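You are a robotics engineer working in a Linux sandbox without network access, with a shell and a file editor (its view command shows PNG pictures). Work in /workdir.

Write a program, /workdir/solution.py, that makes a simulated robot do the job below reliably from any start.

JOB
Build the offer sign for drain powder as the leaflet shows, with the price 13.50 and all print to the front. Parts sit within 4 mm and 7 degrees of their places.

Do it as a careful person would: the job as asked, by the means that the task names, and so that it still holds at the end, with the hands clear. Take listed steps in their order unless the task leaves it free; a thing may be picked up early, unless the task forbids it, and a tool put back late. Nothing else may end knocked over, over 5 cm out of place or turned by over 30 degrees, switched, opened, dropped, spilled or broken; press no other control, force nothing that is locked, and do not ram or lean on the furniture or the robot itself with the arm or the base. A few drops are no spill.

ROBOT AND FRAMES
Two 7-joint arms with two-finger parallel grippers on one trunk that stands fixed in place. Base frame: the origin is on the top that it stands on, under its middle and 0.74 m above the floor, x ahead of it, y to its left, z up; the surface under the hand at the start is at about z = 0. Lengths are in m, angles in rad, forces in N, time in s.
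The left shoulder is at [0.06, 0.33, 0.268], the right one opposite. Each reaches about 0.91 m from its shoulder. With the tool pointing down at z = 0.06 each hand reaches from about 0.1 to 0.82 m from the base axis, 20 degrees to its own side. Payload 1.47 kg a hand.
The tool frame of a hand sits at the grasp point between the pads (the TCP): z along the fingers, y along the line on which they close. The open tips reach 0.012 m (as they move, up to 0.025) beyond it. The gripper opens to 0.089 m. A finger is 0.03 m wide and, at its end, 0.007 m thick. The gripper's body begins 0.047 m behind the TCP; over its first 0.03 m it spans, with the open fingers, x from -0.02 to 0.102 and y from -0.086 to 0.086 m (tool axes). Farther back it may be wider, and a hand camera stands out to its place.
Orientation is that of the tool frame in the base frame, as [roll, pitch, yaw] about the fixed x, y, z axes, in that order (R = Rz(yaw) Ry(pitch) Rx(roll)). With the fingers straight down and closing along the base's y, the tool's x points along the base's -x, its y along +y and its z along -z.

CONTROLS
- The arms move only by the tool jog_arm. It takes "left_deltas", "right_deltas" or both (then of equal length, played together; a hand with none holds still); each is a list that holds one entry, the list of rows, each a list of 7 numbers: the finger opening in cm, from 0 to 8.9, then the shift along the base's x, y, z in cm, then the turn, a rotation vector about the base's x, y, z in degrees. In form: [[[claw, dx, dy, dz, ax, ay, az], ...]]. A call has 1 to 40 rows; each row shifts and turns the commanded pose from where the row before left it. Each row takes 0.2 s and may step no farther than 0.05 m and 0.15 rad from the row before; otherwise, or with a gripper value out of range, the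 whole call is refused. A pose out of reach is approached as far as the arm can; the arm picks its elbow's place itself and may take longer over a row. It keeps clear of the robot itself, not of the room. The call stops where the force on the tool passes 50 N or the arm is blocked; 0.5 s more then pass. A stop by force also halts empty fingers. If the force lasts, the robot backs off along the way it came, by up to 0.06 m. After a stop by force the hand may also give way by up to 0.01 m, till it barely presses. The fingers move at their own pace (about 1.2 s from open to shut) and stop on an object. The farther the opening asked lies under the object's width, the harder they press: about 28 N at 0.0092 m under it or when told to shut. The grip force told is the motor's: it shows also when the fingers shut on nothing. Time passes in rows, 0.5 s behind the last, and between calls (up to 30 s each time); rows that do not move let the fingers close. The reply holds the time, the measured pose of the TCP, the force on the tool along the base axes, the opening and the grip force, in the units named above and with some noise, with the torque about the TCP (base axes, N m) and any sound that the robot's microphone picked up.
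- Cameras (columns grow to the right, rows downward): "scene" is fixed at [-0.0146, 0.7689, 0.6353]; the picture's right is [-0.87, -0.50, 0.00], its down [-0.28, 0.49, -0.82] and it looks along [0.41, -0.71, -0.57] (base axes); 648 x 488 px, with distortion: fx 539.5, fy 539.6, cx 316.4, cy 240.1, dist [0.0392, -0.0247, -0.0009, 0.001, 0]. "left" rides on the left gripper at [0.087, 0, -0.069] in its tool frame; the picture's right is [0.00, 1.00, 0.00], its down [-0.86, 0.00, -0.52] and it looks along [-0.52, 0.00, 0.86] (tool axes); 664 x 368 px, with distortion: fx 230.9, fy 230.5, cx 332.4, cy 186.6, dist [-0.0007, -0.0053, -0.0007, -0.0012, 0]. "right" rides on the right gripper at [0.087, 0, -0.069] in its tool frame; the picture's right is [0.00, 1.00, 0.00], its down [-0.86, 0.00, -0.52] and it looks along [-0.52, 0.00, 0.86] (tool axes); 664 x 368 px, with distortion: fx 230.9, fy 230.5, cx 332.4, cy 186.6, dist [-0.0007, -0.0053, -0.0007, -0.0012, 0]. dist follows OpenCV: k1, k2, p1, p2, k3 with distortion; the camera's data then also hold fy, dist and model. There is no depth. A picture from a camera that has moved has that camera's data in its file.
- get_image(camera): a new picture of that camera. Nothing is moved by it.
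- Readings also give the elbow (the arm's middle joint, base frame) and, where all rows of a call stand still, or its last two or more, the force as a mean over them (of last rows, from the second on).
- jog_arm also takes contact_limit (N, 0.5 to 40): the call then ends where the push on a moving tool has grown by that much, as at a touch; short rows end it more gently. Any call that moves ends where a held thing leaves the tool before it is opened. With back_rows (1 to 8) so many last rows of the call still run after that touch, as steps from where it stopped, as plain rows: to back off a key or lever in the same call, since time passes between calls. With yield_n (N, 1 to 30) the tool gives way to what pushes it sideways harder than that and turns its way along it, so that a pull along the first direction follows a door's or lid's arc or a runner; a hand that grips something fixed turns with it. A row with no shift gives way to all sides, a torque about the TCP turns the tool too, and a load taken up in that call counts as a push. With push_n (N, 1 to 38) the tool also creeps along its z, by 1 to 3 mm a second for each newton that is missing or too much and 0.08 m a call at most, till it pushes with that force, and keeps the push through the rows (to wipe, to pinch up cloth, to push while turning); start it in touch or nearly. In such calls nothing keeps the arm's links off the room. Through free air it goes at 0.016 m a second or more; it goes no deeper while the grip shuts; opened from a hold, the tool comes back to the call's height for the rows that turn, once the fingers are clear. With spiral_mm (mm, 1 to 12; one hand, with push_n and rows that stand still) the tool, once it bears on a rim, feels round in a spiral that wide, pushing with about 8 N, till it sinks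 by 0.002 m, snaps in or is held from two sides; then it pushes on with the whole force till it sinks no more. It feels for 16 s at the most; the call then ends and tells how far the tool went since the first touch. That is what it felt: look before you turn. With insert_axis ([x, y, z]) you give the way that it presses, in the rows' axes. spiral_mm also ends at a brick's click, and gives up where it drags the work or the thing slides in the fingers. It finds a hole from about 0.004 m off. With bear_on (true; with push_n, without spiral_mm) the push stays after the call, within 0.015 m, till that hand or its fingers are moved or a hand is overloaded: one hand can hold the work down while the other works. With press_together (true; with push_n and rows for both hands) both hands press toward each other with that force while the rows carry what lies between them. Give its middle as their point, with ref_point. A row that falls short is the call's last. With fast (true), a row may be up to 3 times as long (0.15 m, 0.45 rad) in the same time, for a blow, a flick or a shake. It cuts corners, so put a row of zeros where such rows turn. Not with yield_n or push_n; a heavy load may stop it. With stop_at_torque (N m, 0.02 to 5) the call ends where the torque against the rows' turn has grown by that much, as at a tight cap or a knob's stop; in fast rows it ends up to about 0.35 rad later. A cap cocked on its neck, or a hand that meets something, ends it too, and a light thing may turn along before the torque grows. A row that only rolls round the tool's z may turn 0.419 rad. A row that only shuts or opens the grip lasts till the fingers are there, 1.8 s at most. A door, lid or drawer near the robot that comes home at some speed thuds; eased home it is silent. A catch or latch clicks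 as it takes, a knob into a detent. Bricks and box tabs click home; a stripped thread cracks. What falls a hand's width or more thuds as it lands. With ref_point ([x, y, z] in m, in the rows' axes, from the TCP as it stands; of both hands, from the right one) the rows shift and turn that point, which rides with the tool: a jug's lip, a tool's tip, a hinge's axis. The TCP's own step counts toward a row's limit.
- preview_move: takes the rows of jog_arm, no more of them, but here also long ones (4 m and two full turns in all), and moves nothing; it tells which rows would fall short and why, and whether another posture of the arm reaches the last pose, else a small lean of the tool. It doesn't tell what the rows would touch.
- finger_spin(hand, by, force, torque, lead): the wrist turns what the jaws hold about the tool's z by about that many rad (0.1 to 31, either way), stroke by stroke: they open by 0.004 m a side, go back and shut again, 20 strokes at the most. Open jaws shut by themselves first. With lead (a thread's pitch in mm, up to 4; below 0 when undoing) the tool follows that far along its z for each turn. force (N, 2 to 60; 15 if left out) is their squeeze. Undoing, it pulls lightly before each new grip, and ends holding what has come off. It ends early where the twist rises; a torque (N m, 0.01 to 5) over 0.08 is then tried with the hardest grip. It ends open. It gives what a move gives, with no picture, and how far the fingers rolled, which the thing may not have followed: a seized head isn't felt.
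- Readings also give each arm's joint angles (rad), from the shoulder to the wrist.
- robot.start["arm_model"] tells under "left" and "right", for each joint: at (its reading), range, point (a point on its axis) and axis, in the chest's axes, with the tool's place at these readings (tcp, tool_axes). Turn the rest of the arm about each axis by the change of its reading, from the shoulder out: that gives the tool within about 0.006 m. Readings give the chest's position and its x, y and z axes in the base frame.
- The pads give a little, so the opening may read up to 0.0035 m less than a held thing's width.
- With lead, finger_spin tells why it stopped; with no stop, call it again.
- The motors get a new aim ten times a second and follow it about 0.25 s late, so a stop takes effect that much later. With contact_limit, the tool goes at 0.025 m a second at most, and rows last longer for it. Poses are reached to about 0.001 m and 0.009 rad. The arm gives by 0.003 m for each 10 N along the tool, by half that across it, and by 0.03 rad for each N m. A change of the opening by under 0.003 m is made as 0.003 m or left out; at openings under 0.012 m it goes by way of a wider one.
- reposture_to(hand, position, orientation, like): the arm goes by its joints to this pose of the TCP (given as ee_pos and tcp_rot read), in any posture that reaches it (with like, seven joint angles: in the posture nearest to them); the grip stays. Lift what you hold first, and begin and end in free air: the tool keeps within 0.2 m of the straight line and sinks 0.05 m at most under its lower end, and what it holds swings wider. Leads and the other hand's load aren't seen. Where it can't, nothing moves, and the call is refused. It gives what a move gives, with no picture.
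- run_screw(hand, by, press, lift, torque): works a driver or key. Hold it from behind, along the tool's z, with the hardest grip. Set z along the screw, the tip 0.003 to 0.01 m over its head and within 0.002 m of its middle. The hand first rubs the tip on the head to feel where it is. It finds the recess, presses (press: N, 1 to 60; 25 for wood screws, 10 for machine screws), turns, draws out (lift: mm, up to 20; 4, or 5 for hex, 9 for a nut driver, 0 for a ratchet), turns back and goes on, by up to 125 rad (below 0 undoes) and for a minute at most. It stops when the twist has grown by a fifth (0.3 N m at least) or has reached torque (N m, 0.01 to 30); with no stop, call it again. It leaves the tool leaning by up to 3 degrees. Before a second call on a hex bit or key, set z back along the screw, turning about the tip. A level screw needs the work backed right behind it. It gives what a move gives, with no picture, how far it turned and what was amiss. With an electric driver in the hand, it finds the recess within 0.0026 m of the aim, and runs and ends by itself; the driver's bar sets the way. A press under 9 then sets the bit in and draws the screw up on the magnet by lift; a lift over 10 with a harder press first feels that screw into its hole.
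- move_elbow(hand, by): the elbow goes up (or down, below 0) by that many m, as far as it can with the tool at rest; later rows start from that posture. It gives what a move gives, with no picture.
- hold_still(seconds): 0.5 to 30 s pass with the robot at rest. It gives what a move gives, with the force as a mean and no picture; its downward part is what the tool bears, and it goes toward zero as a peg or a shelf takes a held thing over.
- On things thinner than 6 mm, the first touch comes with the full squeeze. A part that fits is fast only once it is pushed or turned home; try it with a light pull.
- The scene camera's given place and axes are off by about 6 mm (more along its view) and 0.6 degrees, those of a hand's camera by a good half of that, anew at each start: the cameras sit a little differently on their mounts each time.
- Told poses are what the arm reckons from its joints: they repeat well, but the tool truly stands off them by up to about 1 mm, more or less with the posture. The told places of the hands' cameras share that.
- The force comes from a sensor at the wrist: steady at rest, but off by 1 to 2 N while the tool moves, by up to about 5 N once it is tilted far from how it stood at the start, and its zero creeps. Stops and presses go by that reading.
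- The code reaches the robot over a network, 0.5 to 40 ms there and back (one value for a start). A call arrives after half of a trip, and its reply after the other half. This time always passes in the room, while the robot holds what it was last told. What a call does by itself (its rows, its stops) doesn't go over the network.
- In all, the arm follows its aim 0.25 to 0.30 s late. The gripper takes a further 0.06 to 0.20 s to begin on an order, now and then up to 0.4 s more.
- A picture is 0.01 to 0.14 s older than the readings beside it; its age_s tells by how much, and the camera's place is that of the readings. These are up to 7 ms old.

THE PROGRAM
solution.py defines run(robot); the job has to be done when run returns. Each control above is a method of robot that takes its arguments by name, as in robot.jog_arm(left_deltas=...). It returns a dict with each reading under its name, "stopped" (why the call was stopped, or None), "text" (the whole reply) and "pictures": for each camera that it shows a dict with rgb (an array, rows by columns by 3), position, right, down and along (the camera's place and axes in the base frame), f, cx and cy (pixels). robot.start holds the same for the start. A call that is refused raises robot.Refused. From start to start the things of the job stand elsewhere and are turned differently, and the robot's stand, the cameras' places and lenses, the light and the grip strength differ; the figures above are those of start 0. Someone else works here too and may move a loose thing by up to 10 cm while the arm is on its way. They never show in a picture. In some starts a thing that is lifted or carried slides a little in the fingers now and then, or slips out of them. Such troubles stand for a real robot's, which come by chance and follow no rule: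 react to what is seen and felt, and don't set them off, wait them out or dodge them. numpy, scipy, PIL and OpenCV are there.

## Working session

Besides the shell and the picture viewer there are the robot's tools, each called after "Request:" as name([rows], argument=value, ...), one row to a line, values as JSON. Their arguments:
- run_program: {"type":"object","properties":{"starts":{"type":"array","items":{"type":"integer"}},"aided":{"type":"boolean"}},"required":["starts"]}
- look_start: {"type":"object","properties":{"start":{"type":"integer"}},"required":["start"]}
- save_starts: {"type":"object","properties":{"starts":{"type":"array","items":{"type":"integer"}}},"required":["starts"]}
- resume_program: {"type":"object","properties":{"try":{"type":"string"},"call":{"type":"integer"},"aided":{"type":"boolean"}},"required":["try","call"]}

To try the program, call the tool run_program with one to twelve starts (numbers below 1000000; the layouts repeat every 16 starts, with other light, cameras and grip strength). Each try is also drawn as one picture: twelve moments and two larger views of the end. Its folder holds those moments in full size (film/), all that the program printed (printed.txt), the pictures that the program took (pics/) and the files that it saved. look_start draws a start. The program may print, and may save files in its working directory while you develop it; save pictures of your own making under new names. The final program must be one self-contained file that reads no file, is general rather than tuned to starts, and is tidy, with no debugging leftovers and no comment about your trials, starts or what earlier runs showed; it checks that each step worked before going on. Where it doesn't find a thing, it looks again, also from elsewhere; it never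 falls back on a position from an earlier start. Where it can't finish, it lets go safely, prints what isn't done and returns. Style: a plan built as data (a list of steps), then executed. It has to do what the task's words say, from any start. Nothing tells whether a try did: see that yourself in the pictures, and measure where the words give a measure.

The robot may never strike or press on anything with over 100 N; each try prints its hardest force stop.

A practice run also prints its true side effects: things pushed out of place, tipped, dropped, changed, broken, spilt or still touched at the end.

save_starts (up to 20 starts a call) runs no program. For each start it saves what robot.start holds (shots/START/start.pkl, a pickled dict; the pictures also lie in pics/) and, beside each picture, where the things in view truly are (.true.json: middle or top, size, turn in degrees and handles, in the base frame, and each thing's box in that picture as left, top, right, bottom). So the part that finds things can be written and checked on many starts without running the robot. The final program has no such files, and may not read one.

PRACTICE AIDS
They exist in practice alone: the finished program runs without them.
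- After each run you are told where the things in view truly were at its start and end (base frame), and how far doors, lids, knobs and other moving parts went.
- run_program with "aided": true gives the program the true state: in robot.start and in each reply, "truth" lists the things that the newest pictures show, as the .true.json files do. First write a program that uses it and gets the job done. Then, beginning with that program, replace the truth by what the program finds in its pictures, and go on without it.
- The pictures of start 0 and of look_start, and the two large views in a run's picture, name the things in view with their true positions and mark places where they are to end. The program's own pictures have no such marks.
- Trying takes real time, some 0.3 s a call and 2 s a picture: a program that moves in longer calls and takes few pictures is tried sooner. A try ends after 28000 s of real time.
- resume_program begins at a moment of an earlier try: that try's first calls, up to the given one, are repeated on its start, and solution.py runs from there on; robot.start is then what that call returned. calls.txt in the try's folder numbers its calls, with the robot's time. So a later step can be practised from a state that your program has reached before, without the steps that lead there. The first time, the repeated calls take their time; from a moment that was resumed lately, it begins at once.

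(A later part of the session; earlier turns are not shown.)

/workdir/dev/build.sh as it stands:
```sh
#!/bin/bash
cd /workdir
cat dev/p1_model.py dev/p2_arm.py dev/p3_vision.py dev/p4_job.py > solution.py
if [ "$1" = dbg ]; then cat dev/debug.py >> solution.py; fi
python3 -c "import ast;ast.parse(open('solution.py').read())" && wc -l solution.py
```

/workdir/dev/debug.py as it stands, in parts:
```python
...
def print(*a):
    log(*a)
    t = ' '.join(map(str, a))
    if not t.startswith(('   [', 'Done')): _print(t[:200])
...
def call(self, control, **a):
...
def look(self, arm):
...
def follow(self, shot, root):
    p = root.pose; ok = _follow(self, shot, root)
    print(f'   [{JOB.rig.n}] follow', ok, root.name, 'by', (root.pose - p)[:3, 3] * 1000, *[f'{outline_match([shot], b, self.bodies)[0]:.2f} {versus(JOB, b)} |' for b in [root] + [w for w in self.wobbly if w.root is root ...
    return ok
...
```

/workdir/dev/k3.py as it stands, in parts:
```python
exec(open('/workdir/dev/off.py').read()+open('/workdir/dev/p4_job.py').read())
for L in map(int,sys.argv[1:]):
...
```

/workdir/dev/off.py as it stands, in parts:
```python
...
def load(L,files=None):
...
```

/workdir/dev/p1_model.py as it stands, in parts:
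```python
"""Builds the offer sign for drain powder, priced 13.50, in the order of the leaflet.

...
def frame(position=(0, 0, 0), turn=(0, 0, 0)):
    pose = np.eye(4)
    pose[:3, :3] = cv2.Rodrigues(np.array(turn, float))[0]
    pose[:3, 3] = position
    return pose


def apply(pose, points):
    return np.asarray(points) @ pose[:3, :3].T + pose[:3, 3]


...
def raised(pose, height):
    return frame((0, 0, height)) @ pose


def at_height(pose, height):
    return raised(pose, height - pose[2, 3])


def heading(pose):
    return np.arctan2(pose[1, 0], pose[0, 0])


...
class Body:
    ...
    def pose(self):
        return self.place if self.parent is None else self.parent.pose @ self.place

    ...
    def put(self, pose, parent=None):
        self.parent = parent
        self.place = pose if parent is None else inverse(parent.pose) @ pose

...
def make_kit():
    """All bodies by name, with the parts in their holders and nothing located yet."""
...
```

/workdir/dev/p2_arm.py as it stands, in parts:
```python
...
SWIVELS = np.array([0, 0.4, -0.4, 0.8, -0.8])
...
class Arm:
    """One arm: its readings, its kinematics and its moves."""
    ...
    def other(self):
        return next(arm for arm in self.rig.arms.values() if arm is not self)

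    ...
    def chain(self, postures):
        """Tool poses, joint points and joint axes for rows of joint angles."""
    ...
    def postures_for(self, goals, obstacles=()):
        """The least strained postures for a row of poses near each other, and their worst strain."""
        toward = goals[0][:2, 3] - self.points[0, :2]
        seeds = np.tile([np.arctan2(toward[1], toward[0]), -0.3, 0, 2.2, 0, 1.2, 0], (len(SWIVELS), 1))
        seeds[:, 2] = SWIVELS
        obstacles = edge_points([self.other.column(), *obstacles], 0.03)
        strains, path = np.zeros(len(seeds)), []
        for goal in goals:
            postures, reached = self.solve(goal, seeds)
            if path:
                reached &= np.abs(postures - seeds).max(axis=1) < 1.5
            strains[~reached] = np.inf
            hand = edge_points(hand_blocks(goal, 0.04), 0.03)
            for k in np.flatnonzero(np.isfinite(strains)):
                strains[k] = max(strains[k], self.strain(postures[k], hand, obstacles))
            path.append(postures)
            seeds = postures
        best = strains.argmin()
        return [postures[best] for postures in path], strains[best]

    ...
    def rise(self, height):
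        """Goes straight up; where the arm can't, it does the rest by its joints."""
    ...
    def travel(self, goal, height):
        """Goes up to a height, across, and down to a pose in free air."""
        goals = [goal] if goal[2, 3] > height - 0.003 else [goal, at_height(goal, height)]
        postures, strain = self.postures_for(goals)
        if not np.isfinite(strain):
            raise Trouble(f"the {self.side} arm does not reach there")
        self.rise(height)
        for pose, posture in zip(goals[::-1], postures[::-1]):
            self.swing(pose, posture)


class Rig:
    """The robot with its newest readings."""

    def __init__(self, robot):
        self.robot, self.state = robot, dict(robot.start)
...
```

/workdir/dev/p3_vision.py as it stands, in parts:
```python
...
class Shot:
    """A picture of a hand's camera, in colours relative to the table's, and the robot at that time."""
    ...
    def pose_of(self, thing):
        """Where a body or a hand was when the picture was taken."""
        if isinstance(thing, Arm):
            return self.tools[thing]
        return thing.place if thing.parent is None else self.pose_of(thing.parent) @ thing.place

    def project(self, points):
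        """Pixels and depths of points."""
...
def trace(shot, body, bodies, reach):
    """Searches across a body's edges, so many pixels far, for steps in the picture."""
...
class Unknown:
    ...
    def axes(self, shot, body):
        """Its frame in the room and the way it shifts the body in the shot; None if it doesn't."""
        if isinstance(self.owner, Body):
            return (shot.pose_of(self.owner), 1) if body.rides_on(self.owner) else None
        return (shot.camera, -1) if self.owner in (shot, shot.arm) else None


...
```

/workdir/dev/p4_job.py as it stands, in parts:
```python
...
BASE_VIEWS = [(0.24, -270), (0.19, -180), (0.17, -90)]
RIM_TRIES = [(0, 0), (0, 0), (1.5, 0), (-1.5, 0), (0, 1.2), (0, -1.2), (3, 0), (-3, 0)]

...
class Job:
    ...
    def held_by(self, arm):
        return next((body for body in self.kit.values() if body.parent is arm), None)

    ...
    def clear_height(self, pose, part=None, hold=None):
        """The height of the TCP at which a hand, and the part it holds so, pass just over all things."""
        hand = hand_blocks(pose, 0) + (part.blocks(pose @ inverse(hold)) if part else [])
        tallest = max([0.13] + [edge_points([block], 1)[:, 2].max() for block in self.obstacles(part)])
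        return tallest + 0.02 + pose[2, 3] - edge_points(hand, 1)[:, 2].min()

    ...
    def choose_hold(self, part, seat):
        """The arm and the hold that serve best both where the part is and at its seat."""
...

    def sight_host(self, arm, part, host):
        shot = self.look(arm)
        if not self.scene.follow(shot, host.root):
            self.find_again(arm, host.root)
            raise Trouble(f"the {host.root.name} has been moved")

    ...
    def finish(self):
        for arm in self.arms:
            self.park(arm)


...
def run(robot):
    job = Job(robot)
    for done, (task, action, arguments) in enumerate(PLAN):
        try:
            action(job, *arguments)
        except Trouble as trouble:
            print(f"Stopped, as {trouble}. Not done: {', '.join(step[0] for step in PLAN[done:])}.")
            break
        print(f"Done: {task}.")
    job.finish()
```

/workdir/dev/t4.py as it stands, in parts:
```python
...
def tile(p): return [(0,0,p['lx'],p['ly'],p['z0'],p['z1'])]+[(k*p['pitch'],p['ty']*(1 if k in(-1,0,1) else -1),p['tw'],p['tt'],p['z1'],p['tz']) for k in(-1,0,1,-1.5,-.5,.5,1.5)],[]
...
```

```bash
cd /workdir && cat dev/off.py && cat > dev/ld.py <<'E'
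import sys, pickle, glob, os
os.environ['OMP_NUM_THREADS']='1'
import numpy as np, cv2
src=''.join(open(f'/workdir/dev/{p}').read() for p in sorted(os.listdir('/workdir/dev')) if p[0]=='p' and p[1].isdigit() and p.endswith('.py'))
exec(compile(src,'sol','exec'))
np.set_printoptions(precision=1, suppress=True, linewidth=200)
TN = {'base': 'sign base', 'head': 'sign head', 'post': 'sign post', **{f'figure {d}': f'figure {w} tile' for d, w in zip('0123578', 'zero one two three five seven eight'.split())}}
class FakeRobot:
    class Refused(Exception): pass
def moment(path, job=None):
    d=pickle.load(open(path,'rb'))
    if job is None:
        r=FakeRobot(); r.start=d['state']; job=Job(r)
    job.rig.state=dict(d['state'])
    old=list(job.kit.values()) if not hasattr(job,'_orig') else job._orig
    job._orig=old
    fresh=make_kit()
    job.kit.clear()
    for name,boxes,slots,par,place in d['kit']:
        twin=fresh.get(name) or make_kit()['tile 0' if name.startswith('figure ') else 'product card 0']
        twin.name=name; job.kit[name]=twin
    for name,boxes,slots,par,place in d['kit']:
        b=job.kit[name]; b.place=place; b.parent=None if par is None else job.rig.arms.get(par) or job.kit[par]
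    job.scene.wobbly=[job.kit[n] for n in d['wobbly']]
    for a in job.arms:
        a.mount,a.calibrated=d['mounts'][a.side]; a.aim=a.pose
    shot=Shot(d['pic'],job.rig.arms[d['side']])
    return job,shot
def truth(job,body):
    return {t['name']: t for t in job.rig.state.get('truth', [])}.get(TN.get(body.name, body.name))
def versus(job, body):
    t = truth(job,body)
    if not t or not body.located: return ''
    c = apply(body.pose, (0, 0, t['size'][2] / 2))
    return f"{body.name} err {(c - t['centre']) * 1000} yaw {(np.degrees(heading(body.pose)) - t['yaw'] + 90) % 180 - 90:.1f} tilt {t['tilt']}"
def draw(shot, bodies, allb, scale=2, crop=None, gain=1.6):
    im=cv2.resize(np.clip(shot.lens['rgb']*gain,0,255).astype(np.uint8),None,fx=scale,fy=scale,interpolation=cv2.INTER_CUBIC)
    for b in bodies:
        t=trace(shot,b,allb,1.5)
        px=shot.project(apply(shot.pose_of(b),t.points))[0]
        for p in px: cv2.circle(im,tuple(int(round(v)) for v in (p+.5)*scale-.5),1,(0,255,0),-1)
    if crop: x0,y0,x1,y1=crop; im=im[y0*scale:y1*scale,x0*scale:x1*scale]
    return im
def grid(ims,cols,out='/workdir/a.png'):
    h=max(i.shape[0] for i in ims); w=max(i.shape[1] for i in ims)
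    G=np.zeros((h*((len(ims)+cols-1)//cols),w*cols,3),np.uint8)
    for k,i in enumerate(ims): G[k//cols*h:k//cols*h+i.shape[0],k%cols*w:k%cols*w+i.shape[1]]=i
    cv2.imwrite(out,G[...,::-1])
E
cat > dev/h1.py <<'E'
exec(open('/workdir/dev/ld.py').read())
for s,n in [(2,133),(3,120),(7,128)]:
    job,shot=moment(f'/workdir/runs/013_start{s}/s{n:03d}.pkl')
    part=job.kit['head']; seat=job.kit['post'].pose@frame((0,0,.1))
    arm,hold=job.choose_hold(part,seat)
    g=part.pose@hold
    above=at_height(g,job.clear_height(g)); H=max(job.clear_height(p) for p in (arm.pose,above))+.07
    np.set_printoptions(precision=2)
    print(s,arm.side,g[:3,3],above[2,3],H,job.clear_height(g,part,hold)+.07)
    for gs in ([g],[above],[at_height(g,H)],[above,at_height(g,H)],[at_height(g,z) for z in np.linspace(g[2,3],H,4)]):
        p,st=arm.postures_for(gs); print('  ',st,p[-1])
    print(arm.other.pose[:3,3], arm.limits.T)
E
python3 dev/h1.py
```

```text
import pickle,sys,time,glob,os,numpy as np
exec(open('/workdir/dev/p1_model.py').read()+open('/workdir/dev/p2_arm.py').read()+open('/workdir/dev/p3_vision.py').read())
np.set_printoptions(precision=2,suppress=True,linewidth=200)
class R: pass
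NAMES={'sign base':'base','sign head':'head','card holder':'card holder','figure holder':'figure holder','post holder':'post holder'}
def load(L,files=None):
    files=files or [f'/workdir/data/{L}/{s}{k}.pkl' for s in('right','left') for k in range(5)]
    rig=None; shots={}; truth={}
    for f in files:
        d=pickle.load(open(f,'rb'))
        if rig is None: r=R(); r.start=d['state']; rig=Rig(r)
        rig.state=d['state']; n=os.path.basename(f)[:-4]
        shots[n]=Shot(d['pic'],rig.arms['right' if 'right' in n else 'left'])
        truth.update({t['name']:t for t in d['state'].get('truth',[])})
    return rig,shots,truth
def true_pose(t): return frame((*t['centre'][:2],0),(0,0,np.radians(t['yaw'])))
def err(b,t):
    return np.r_[(b.pose[:2,3]-t['centre'][:2])*1000,(np.degrees(heading(b.pose))-t['yaw']+180)%360-180]
def overlay(shot,traced,bodies,sc=2,reach=1.5,robot=False):
    im=cv2.resize((255*(shot.lens['rgb'][:,:,::-1]/255.)**.7).astype(np.uint8),None,fx=sc,fy=sc,interpolation=cv2.INTER_CUBIC)
    if robot:
        for p,h in shot.robot:
            for e in Body('x',[Box(0,0,*(2*h[:2]),-h[2],h[2])]).edges:
                px,dp=shot.project(apply(p,np.linspace(e[0],e[1],30)))
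                for a in px[dp>.01]: cv2.circle(im,tuple(np.round((a+.5)*sc-.5).astype(int)),0,(255,255,0),-1)
    for b in traced:
        t=trace(shot,b,bodies,reach); q=shot.project(apply(shot.pose_of(b),t.points))[0]
        for a,e,s in zip(q,t.errors(),t.strengths): cv2.circle(im,tuple(np.round((a+.5)*sc-.5).astype(int)),1,(0,255,0) if abs(e)<.5 and s>0 else (255,0,255),-1)
    return im[::-1,::-1].copy()
def grid(ims,cols,out='/workdir/a.png'):
    ims=list(ims)
    while len(ims)%cols: ims.append(ims[0]*0)
    cv2.imwrite(out,np.vstack([np.hstack(ims[i:i+cols]) for i in range(0,len(ims),cols)]))
def loadcal(L):
    rig,shots,truth=load(L); sc=Scene(); P,M,D=pickle.load(open(f'/tmp/cal{L}.pkl','rb'))
    for n,p in P.items(): sc.kit[n].place=p
    for a,m in zip(rig.arms.values(),M): a.mount=m; a.calibrated=True
    return rig,shots,truth,sc
2 left [ 0.06 -0.16  0.03] 0.17927012390304004 0.24933549870451685 0.25827012393985277
   0.23340482711791993 [ 1.16  0.4   0.4   2.17 -0.27  0.61 -1.35]
   inf [-1.49 -2.02  0.    2.18 -3.05  2.97 -1.84]
   0.4997540195642072 [-2.42 -1.74 -0.8   1.8  -1.58  2.36 -0.66]
   inf [-1.57 -2.02  0.    1.94 -3.05  2.99 -1.55]
   0.23340482711791993 [ 1.17  0.04  0.4   1.93 -0.02  1.17 -1.53]
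[ 0.27 -0.57  0.4 ] [[-3.05 -2.02 -3.05 -0.05 -3.05 -1.66 -3.05]
 [ 3.05  2.06  3.05  3.16  3.05  3.11  3.05]]
3 left [ 0.08 -0.14  0.03] 0.1794444495708125 0.24950557744605112 0.2584444496397171
   0.2 [ 1.11  0.36  0.4   2.23 -0.25  0.59  2.74]
   inf [-1.78 -2.02  0.    2.3   3.05  3.03 -3.11]
   0.9136315583403637 [-2.5  -1.75 -0.8   1.85 -1.54  2.36 -2.82]
   inf [-1.62 -2.02  0.    1.99  3.05  3.03  2.57]
   0.2 [ 1.12 -0.01  0.4   1.99  0.    1.16  2.55]
[ 0.27 -0.57  0.4 ] [[-3.05 -2.02 -3.05 -0.05 -3.05 -1.66 -3.05]
 [ 3.05  2.06  3.05  3.16  3.05  3.11  3.05]]
7 left [ 0.03 -0.15  0.03] 0.17922624299000178 0.2492307217148395 0.25822624303462605
   0.5430881023406983 [ 0.83  0.5   0.8   2.18 -0.59  0.68 -0.21]
   inf [-1.31 -2.02  0.    2.3  -3.05  3.02 -1.39]
   0.5284002078521797 [-2.38 -1.75 -0.8   1.83 -1.56  2.36  0.28]
   inf [-1.52 -2.02  0.    1.97 -3.05  3.01 -0.63]
   0.5430881023406983 [ 0.83  0.02  0.8   1.96 -0.02  1.16 -0.61]
[ 0.27 -0.57  0.4 ] [[-3.05 -2.02 -3.05 -0.05 -3.05 -1.66 -3.05]
 [ 3.05  2.06  3.05  3.16  3.05  3.11  3.05]]
```

```bash
cd /workdir && cat > dev/h2.py <<'E'
exec(open('/workdir/dev/ld.py').read())
ims=[]
for f in ['012_start0/s082','013_start4/s081','012_start0/s111','012_start0/s150','012_start0/s178','012_start0/s207','012_start0/s296','012_start0/s299']:
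    job,shot=moment(f'/workdir/runs/{f}.pkl')
    part=job.held_by(shot.arm)
    ims.append(draw(shot,[],job.scene.bodies,2,(250,0,410,368),2.0))
grid(ims,4)
E
python3 dev/h2.py
```

```text
(no output)
```

View /workdir/a.png

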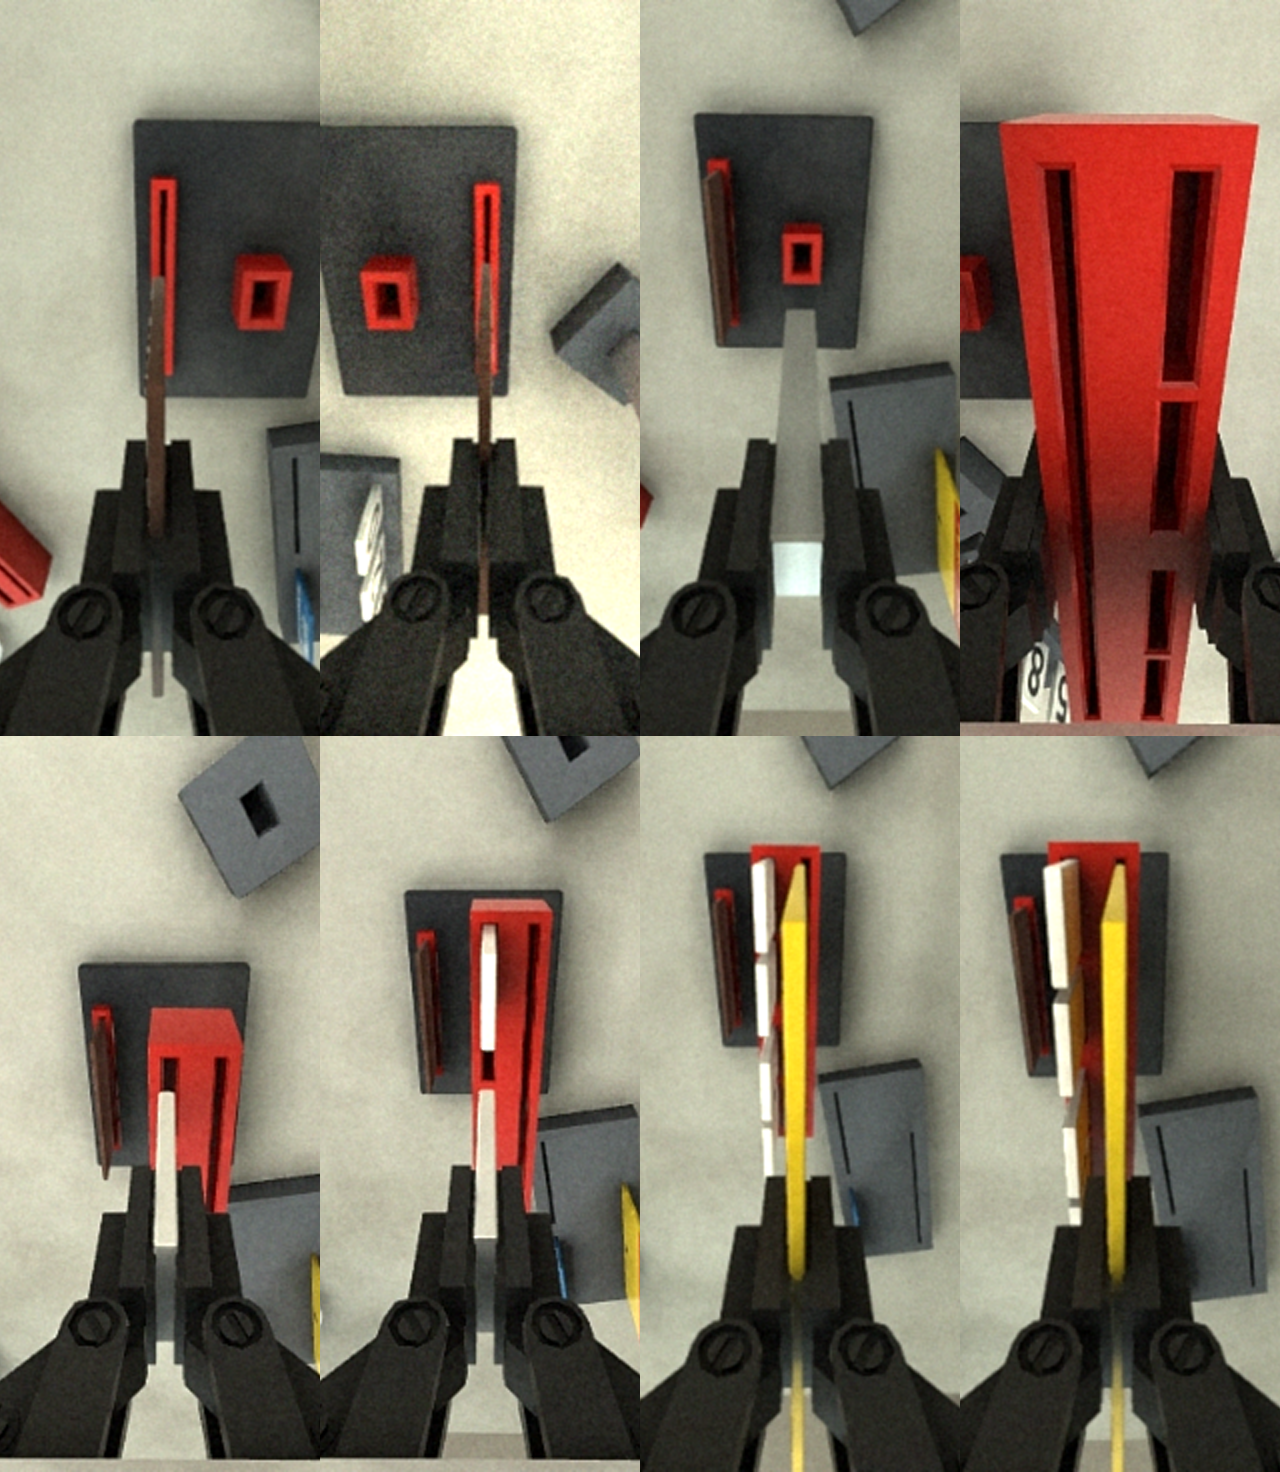

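```bash
cd /workdir && for s in 2 7 6; do echo == $s; sed -n '/Done: find/,/Done: fit the drain/p' runs/013_start$s/log.txt | cut -c1-130 | sed 's/stopped in //; s/the force on the tool changed by as much as//; s/drain powder //'; done
```

```text
== 2
Done: find the parts.
   [59] hold card left shift -0.012 tool z [ 0.  0. -1.] x [ 1. -0.  0.]
   [66] follow True card holder by [-0.7 -0.2 -0.1] 0.98 card holder err [ 0.2  0.3 -0.1] yaw 0.6 tilt 0 |
   [69] follow True card holder by [-0.3  0.4 -0.3] 1.00 card holder err [-0.1  0.6 -0.4] yaw 0.6 tilt 0 |
   [73] held card err [ 0.4  0.5 -0.5] yaw -0.4 tilt 0 w 0.0028
   [80] held card err [ 0.   0.2 -1. ] yaw -0.0 tilt 0 w 0.0028
   [80] follow True base by [-0.9 -0.1  0.2] 0.99 base err [-1.   0.1  0.2] yaw 0.1 tilt 0 |
   [83] held card err [0.1 0.6 0. ] yaw -0.0 tilt 0 w 0.0028
   [83] follow True base by [ 0.1 -0.1 -0.1] 0.99 base err [-0.8 -0.1  0.1] yaw 0.2 tilt 0 |
   [85] jog_arm STOP row 10 (left hand):   [ 0.2 -0.3  0. ] [ 0.3 -0.1 -0.2]
   [87] held card err [-0.1  0.7 -0.6] yaw 0.2 tilt 0 w 0.0028
   [87] follow True base by [-0.3  0.4 -0. ] 0.98 base err [-1.1  0.4  0. ] yaw 0.1 tilt 0 |
   [89] jog_arm STOP row 11 (left hand):   [ 0.5 -0.3 -0.1] [ 0.4 -0.4  0.6]
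   [91] held card err [ 0.   0.3 -0.5] yaw 0.1 tilt 0 w 0.0028
   [91] follow True base by [ 0.3 -0.1 -0. ] 0.98 base err [-0.8  0.2 -0. ] yaw 0.1 tilt 0 |
   [93] jog_arm STOP row 8 (left hand):  w [ 0.4 -0.2  0. ] [ 0.3 -0.2  0. ]
   [95] held card err [-0.4  0.4 -0.6] yaw 0.1 tilt 0 w 0.0028
   [95] follow True base by [-0.1  0.   0. ] 0.99 base err [-0.9  0.2  0. ] yaw 0.1 tilt 0 |
   [97] jog_arm STOP row 11 (left hand):   [ 0.5 -0.2 -0.1] [ 2.4 -2.1 -1.1]
   [99] held card err [ 0.2 -0.1 -0.2] yaw 0.1 tilt 0 w 0.0028
   [99] follow True base by [ 0.  -0.1 -0.2] 0.99 base err [-0.9  0.1 -0.2] yaw 0.1 tilt 0 |
   [101] in [-0.5  0.6 -0.2] F [ 0.3 -0.6  1.4] t 136.7
   [104] follow True base by [0.1 0.2 0.2] 0.95 base err [-0.9  0.4  0.1] yaw 0.1 tilt 0 |
Done: fit the card.
== 7
Done: find the parts.
   [58] hold card left shift 0.0 tool z [ 0.  0. -1.] x [-1.  0.  0.]
   [65] follow True card holder by [ 1.5  0.3 -0.4] 0.98 card holder err [ 1.   0.2 -0.4] yaw 0.3 tilt 0 |
   [68] follow True card holder by [ 0.  -0.1  0.4] 0.98 card holder err [1.  0.1 0.1] yaw 0.3 tilt 0 |
   [72] held card err [0.8 0.5 0. ] yaw 0.3 tilt 0 w 0.0029
   [79] held card err [-0.   0.1  0. ] yaw 0.0 tilt 0 w 0.0029
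   [79] follow True base by [ 0.5 -0.1  0.7] 0.99 base err [ 0.5 -0.6  0.7] yaw -0.2 tilt 0 |
   [82] held card err [0.3 0.3 0.3] yaw 0.0 tilt 0 w 0.0029
   [82] follow True base by [ 0.3 -0.1 -0.5] 0.98 base err [ 0.8 -0.7  0.2] yaw -0.1 tilt 0 |
   [84] jog_arm STOP row 10 (left hand):   [ 0.7  0.4 -0.3] [-0.2 -0.5  0. ]
   [86] held card err [ 0.1  0.4 -0.2] yaw -0.1 tilt 0 w 0.0029
   [86] follow True base by [ 0.1 -0.   0. ] 0.94 base err [ 0.9 -0.6  0.2] yaw -0.2 tilt 0 |
   [88] jog_arm STOP row 9 (left hand):  w [ 0.9  0.4 -0.3] [-0.5  0.2  0.3]
   [90] held card err [-0.1  0.7 -0.8] yaw 0.4 tilt 0 w 0.0029
   [90] follow True base by [-0.1  0.1 -0.2] 0.95 base err [ 0.7 -0.6  0. ] yaw -0.2 tilt 0 |
   [92] jog_arm STOP row 8 (left hand):  w [ 0.9  0.1 -0.4] [0.1 0.  0.7]
   [94] held card err [ 0.3  0.1 -0.2] yaw -0.1 tilt 0 w 0.0029
   [94] follow True base by [0.1 0.1 0.3] 0.97 base err [ 0.9 -0.4  0.4] yaw -0.2 tilt 0 |
   [96] jog_arm STOP row 17 (left hand):   [ 0.5  0.3 -0.4] [-0.1 -2.1 -0.6]
   [96] in [-1.  -0.4  0.6] F [-0.1 -2.1 -0.6] t 131.9
   [99] follow True base by [-0.2 -0.1 -0.5] 0.97 base err [ 0.7 -0.5 -0.1] yaw -0.2 tilt 0 |
Done: fit the card.
== 6
Done: find the parts.
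   [59] hold card left shift 0.0 tool z [ 0.  0. -1.] x [-1.  0.  0.]
   [66] follow True card holder by [-0.7  0.5  0. ] 0.87 card holder err [1.  0.1 0. ] yaw 0.0 tilt 0 |
   [69] follow True card holder by [ 0.   0.3 -0. ] 0.92 card holder err [ 1.1  0.4 -0. ] yaw -0.0 tilt 0 |
   [73] held card err [ 0.6  1.3 -0.1] yaw -0.1 tilt 0 w 0.0028
   [80] held card err [ 0.2  0.7 -0.1] yaw 0.0 tilt 0 w 0.0028
   [80] follow True base by [-0.5  1.2  0.6] 0.99 base err [0.  0.8 0.6] yaw 0.1 tilt 0 |
   [83] held card err [ 0.4  0.9 -0.1] yaw 0.0 tilt 0 w 0.0028
   [83] follow True base by [ 0.2 -0.3 -0.4] 0.98 base err [0.2 0.6 0.2] yaw 0.1 tilt 0 |
   [85] jog_arm STOP row 9 (left hand):  w [ 0.2 -0.4  0.4] [-0.3  0.   0.2]
   [87] held card err [ 0.1  0.6 -0.3] yaw 0.0 tilt 0 w 0.0028
   [87] follow True base by [-0.1 -0.2 -0. ] 0.99 base err [0.2 0.4 0.2] yaw 0.1 tilt 0 |
   [89] jog_arm STOP row 17 (left hand):   [ 0.2 -0.1  0.4] [-0.1  0.   0. ]
   [89] in [-0.4  0.  -0.2] F [-0.1  0.   0. ] t 117.9
   [92] follow True base by [ 0.   0.5 -0. ] 0.90 base err [0.2 0.9 0.2] yaw 0.1 tilt 0 |
Done: fit the card.
```

```bash
cd /workdir && python3 - <<'E'
s=open('dev/p2_arm.py').read()
s=s.replace("""        seeds = np.tile([np.arctan2(toward[1], toward[0]), -0.3, 0, 2.2, 0, 1.2, 0], (len(SWIVELS), 1))
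""","""        bearing = np.arctan2(toward[1], toward[0]) * np.sign(self.axes[0, 2])
        seeds = np.tile([bearing, -0.3, 0, 2.2, 0, 1.2, 0], (len(SWIVELS), 1))
""")
s=s.replace("""        self.rise(height)
        for pose, posture in zip(goals[::-1], postures[::-1]):
""","""        self.rise(height)
        start, change = self.joints, postures[-1] - self.joints
        stages = int(abs(change[0] + change[2]) / 1.4) + 1
        for stage in range(1, stages):
            posture = start + change * stage / stages
            pose = self.chain(posture[None])[0][0]
            self.swing(at_height(pose, max(pose[2, 3], height + 0.06)), posture)
        for pose, posture in zip(goals[::-1], postures[::-1]):
""")
open('dev/p2_arm.py','w').write(s)
s=open('dev/p4_job.py').read()
s=s.replace("""        shot = self.look(arm)
        if not self.scene.follow(shot, host.root):""","""        shot = self.look(arm)
        self.check_hold(shot, part)
        if not self.scene.follow(shot, host.root):""")
s=s.replace("""    def sight_host(self""","""    def check_hold(self, shot, part):
        pass

    def sight_host(self""")
s=s.replace("""    job.finish()""","""    try:
        job.finish()
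    except Trouble as trouble:
        print(trouble)""")
s=s.replace("RIM_TRIES = [(0, 0), (0, 0), (1.5, 0), (-1.5, 0), (0, 1.2), (0, -1.2), (3, 0), (-3, 0)]","RIM_TRIES = [(0, 0), (0, 0.8), (0, -0.8), (1, 0), (-1, 0), (1, 1), (-1, -1), (1, -1), (-1, 1), (2, 0), (-2, 0)]")
open('dev/p4_job.py','w').write(s)
open('dev/debug.py','a').write('''
def check_hold(self, shot, part):
    t = {t['name']: t for t in self.rig.state.get('truth', [])}.get(TN.get(part.name, part.name))
    if not t: print('   [-] held not in truth'); return
    d = np.array(t['centre']) - apply(part.pose, (0, 0, t['size'][2] / 2))
    if abs(d[2]) > 0.0015:
        print(f'   [{self.rig.n}] SLID', part.name, (d @ part.pose[:3, :3]) * 1000, 'tilt', t['tilt'], 't', self.rig.state['t'])
        if abs(d[2]) > 0.04: raise SystemExit
        part.put(raised(part.pose, d[2]), shot.arm)
Job.check_hold = check_hold
_assemble = Job.assemble
_swing = Arm.swing
def swing(self, goal, posture):
    try: _swing(self, goal, posture)
    except Trouble as t:
        if 'left the tool' in str(t):
            print('DROP', JOB.held_by(self).name, self.pose[:3, 3] * 1000, self.width, 't', self.rig.state['t'])
            self.rig.call('hold_still', seconds=1)
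            JOB.look(self); self.rig.call('get_image', camera='scene')
            print('   [-]', [t for t in self.rig.state['truth'] if t['name'] == TN.get(JOB.held_by(self).name, JOB.held_by(self).name)])
            raise SystemExit
        raise
Arm.swing = swing
_run = run
def run(robot):
    try: _run(robot)
    except SystemExit: pass
''')
E
dev/build.sh dbg; python3 dev/h1.py | head -8; cat > dev/k4.py <<'E'
exec(open('/workdir/dev/ld.py').read())
E
cat dev/k3.py
```

```text
1275 solution.py
2 left [ 0.06 -0.16  0.03] 0.17927012390304004 0.24933549870451685 0.25827012393985277
   0.12599587440490723 [ 1.57  0.37  0.    2.18  0.    0.59 -1.54]
   0.0 [ 1.57  0.11  0.    2.06  0.    0.98 -1.54]
   0.0 [ 1.57  0.04  0.    1.93  0.    1.17 -1.54]
   0.0 [ 1.57  0.04  0.    1.93  0.    1.17 -1.54]
   0.12599587440490723 [ 1.57  0.04  0.    1.93  0.    1.17 -1.54]
[ 0.27 -0.57  0.4 ] [[-3.05 -2.02 -3.05 -0.05 -3.05 -1.66 -3.05]
 [ 3.05  2.06  3.05  3.16  3.05  3.11  3.05]]
exec(open('/workdir/dev/off.py').read()+open('/workdir/dev/p4_job.py').read())
for L in map(int,sys.argv[1:]):
    rig,shots,truth,sc=loadcal(L); job=Job.__new__(Job); job.rig,job.scene,job.kit,job.arms=rig,sc,sc.kit,list(rig.arms.values())
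    t0=time.time()
    out=[sum(sc.read_cards([s]) for s in shots.values()), [b.place[0,3] for n,b in sc.kit.items() if n.startswith('drain')]]
    for k,d in enumerate('5820317'): sc.rename(sc.kit[f'tile {k}'],f'figure {d}')
    out.append(next((i for i,(a,p) in enumerate(job.front_views(sc.kit['figure holder'])) if np.isfinite(a.postures_for([p])[1])),None))
    for f in FITTINGS:
        part,host=sc.kit[f.part],sc.kit[f.host]
        try:
            arm,hold=job.choose_hold(part,host.pose@frame(f.seat))
            st=[arm.postures_for([p])[1] for p in (part.pose@hold,host.pose@frame(f.seat)@hold)]
            out.append(f"{arm.side[0]}{'+' if hold[0,0]<0 else '-'} s{hold[0,3]*1000:.0f} p{np.degrees(np.arccos(-hold[2,2])):.0f} {st[0]:.1f}/{st[1]:.1f}")
        except Trouble: out.append('NONE')
        part.parent,part.place=host,frame(f.seat)
    out.append(next((i for i,(a,p) in enumerate(job.front_views(sc.kit['base'],.15)) if np.isfinite(a.postures_for([p])[1])),None))
    print(L,f'{time.time()-t0:.0f}s',*out,sep=' | ')
```

```bash
cd /workdir && export OMP_NUM_THREADS=1; (python3 dev/k3.py 0 1 2 3 4 5 6 7 > /tmp/k3a.txt 2>&1 &  python3 dev/k3.py 8 9 10 11 12 13 14 15 > /tmp/k3b.txt 2>&1; wait); cat /tmp/k3a.txt /tmp/k3b.txt | sed 's/\[np.float64(-0.06)\]//'
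```

```text
0 | 2s | 8 |  | 0 | r+ s0 p0 0.0/0.0 | r+ s0 p0 0.0/0.0 | l- s0 p0 0.0/0.0 | l+ s0 p0 0.0/0.0 | l+ s0 p0 0.0/0.0 | l+ s0 p0 0.4/0.0 | l+ s0 p0 0.0/0.0 | r+ s0 p0 0.0/0.0 | 0
1 | 2s | 8 |  | 0 | l+ s0 p0 0.0/0.0 | r+ s0 p0 0.7/0.0 | l+ s0 p0 0.0/0.0 | l+ s0 p0 0.0/0.0 | l+ s0 p0 0.0/0.0 | l+ s0 p0 0.0/0.0 | l- s0 p15 0.7/0.0 | r+ s0 p0 0.0/0.0 | 0
2 | 3s | 7 |  | 0 | l- s-12 p0 0.0/0.0 | l+ s0 p0 0.9/0.0 | l+ s-30 p0 0.1/0.0 | r+ s0 p0 0.0/0.0 | l+ s0 p0 0.0/0.0 | r+ s0 p0 0.0/0.0 | l+ s0 p0 0.0/0.0 | r+ s0 p0 0.0/0.0 | 0
3 | 2s | 7 |  | 0 | r+ s0 p0 0.8/0.0 | r+ s0 p0 0.0/0.0 | l- s0 p0 0.0/0.0 | l+ s0 p0 0.0/0.0 | l+ s0 p0 0.0/0.0 | l+ s0 p0 0.0/0.0 | l+ s0 p0 0.0/0.0 | r+ s0 p0 0.0/0.0 | 0
4 | 2s | 8 |  | 0 | r- s0 p0 0.0/0.0 | r+ s0 p0 0.0/0.0 | l+ s0 p0 0.2/0.0 | l+ s0 p0 0.0/0.0 | l+ s0 p0 0.0/0.0 | l+ s0 p0 0.0/0.0 | l+ s0 p0 0.0/0.0 | r+ s0 p0 0.0/0.0 | 0
5 | 3s | 7 |  | 0 | r+ s0 p0 0.0/0.2 | r+ s0 p0 0.0/0.0 | l- s0 p30 0.0/0.0 | r+ s0 p0 0.0/0.0 | r+ s0 p0 0.0/0.0 | r+ s0 p0 0.0/0.0 | l+ s0 p0 0.0/0.0 | r+ s0 p0 0.0/0.0 | 0
6 | 4s | 8 |  | 1 | l+ s0 p0 0.0/0.0 | r- s0 p0 0.3/0.0 | l+ s0 p0 1.4/0.0 | l+ s0 p0 0.0/0.0 | l+ s0 p0 0.0/0.0 | l- s0 p0 0.9/0.0 | l- s0 p0 0.8/0.0 | r+ s0 p0 0.0/0.0 | 0
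7 | 2s | 8 |  | 0 | l+ s0 p0 0.0/0.0 | r+ s0 p0 0.0/0.0 | l+ s0 p0 0.3/0.0 | r+ s0 p0 0.0/0.0 | l+ s0 p0 0.0/0.0 | l+ s0 p0 0.0/0.0 | l+ s0 p0 0.0/0.0 | r- s0 p0 0.1/0.0 | 0
8 | 2s | 8 |  | 0 | l+ s0 p0 0.0/0.0 | r- s0 p0 0.4/0.0 | l+ s0 p0 0.0/0.0 | l+ s0 p0 0.0/0.0 | l+ s0 p0 0.0/0.0 | l- s0 p0 1.2/0.0 | r- s0 p15 0.1/0.1 | r+ s0 p0 0.0/0.0 | 0
9 | 2s | 8 |  | 2 | r+ s0 p0 0.0/0.0 | r+ s0 p0 0.0/0.0 | l+ s-12 p0 0.3/0.0 | l- s0 p0 0.0/0.0 | l+ s0 p0 0.0/0.0 | l- s0 p15 0.0/0.0 | r+ s0 p0 0.0/0.0 | r+ s0 p0 0.0/0.0 | 0
10 | 2s | 8 |  | 0 | l+ s0 p0 0.0/0.0 | r+ s0 p0 0.0/0.0 | l+ s0 p0 0.5/0.0 | l+ s0 p0 0.0/0.0 | l+ s0 p0 0.0/0.0 | l+ s0 p0 0.1/0.0 | l+ s0 p0 0.0/0.0 | r+ s0 p0 0.0/0.0 | 0
11 | 5s | 7 |  | 0 | l- s-30 p0 0.0/0.0 | r+ s0 p0 1.2/0.0 | l- s30 p0 0.7/0.0 | r+ s0 p0 0.0/0.0 | r+ s0 p0 0.0/0.0 | r+ s0 p0 0.2/0.0 | l- s0 p0 0.0/0.0 | r+ s0 p0 0.0/0.0 | 0
12 | 2s | 8 |  | 0 | r+ s0 p0 0.0/0.0 | r- s0 p0 0.1/0.0 | l- s0 p0 0.4/0.0 | l+ s0 p0 0.0/0.0 | l+ s0 p0 0.0/0.0 | l+ s0 p0 0.0/0.0 | l+ s0 p0 0.0/0.0 | r+ s0 p0 0.0/0.0 | 0
13 | 5s | 5 |  | 0 | r+ s0 p0 0.0/0.8 | r+ s0 p0 0.0/0.0 | r+ s0 p30 0.4/0.0 | r+ s0 p0 0.0/0.0 | r+ s0 p0 0.0/0.0 | r+ s0 p0 0.0/0.0 | r+ s0 p0 0.0/0.0 | r+ s0 p0 0.0/0.0 | 0
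14 | 3s | 8 |  | 4 | r+ s0 p0 0.0/0.0 | r+ s0 p0 0.6/0.0 | l- s0 p0 0.0/0.0 | l+ s0 p0 0.8/0.0 | l+ s0 p0 0.7/0.0 | l- s0 p30 0.2/0.0 | r+ s0 p15 0.0/0.0 | r+ s0 p0 0.0/0.0 | 0
15 | 4s | 7 |  | 0 | r+ s0 p0 0.0/0.0 | l+ s0 p0 0.0/0.0 | l- s12 p0 1.3/0.0 | r+ s0 p0 0.0/0.0 | l+ s0 p0 0.0/0.0 | l+ s0 p0 0.0/0.0 | l+ s0 p0 0.0/0.0 | r+ s0 p0 0.0/0.0 | 0
```

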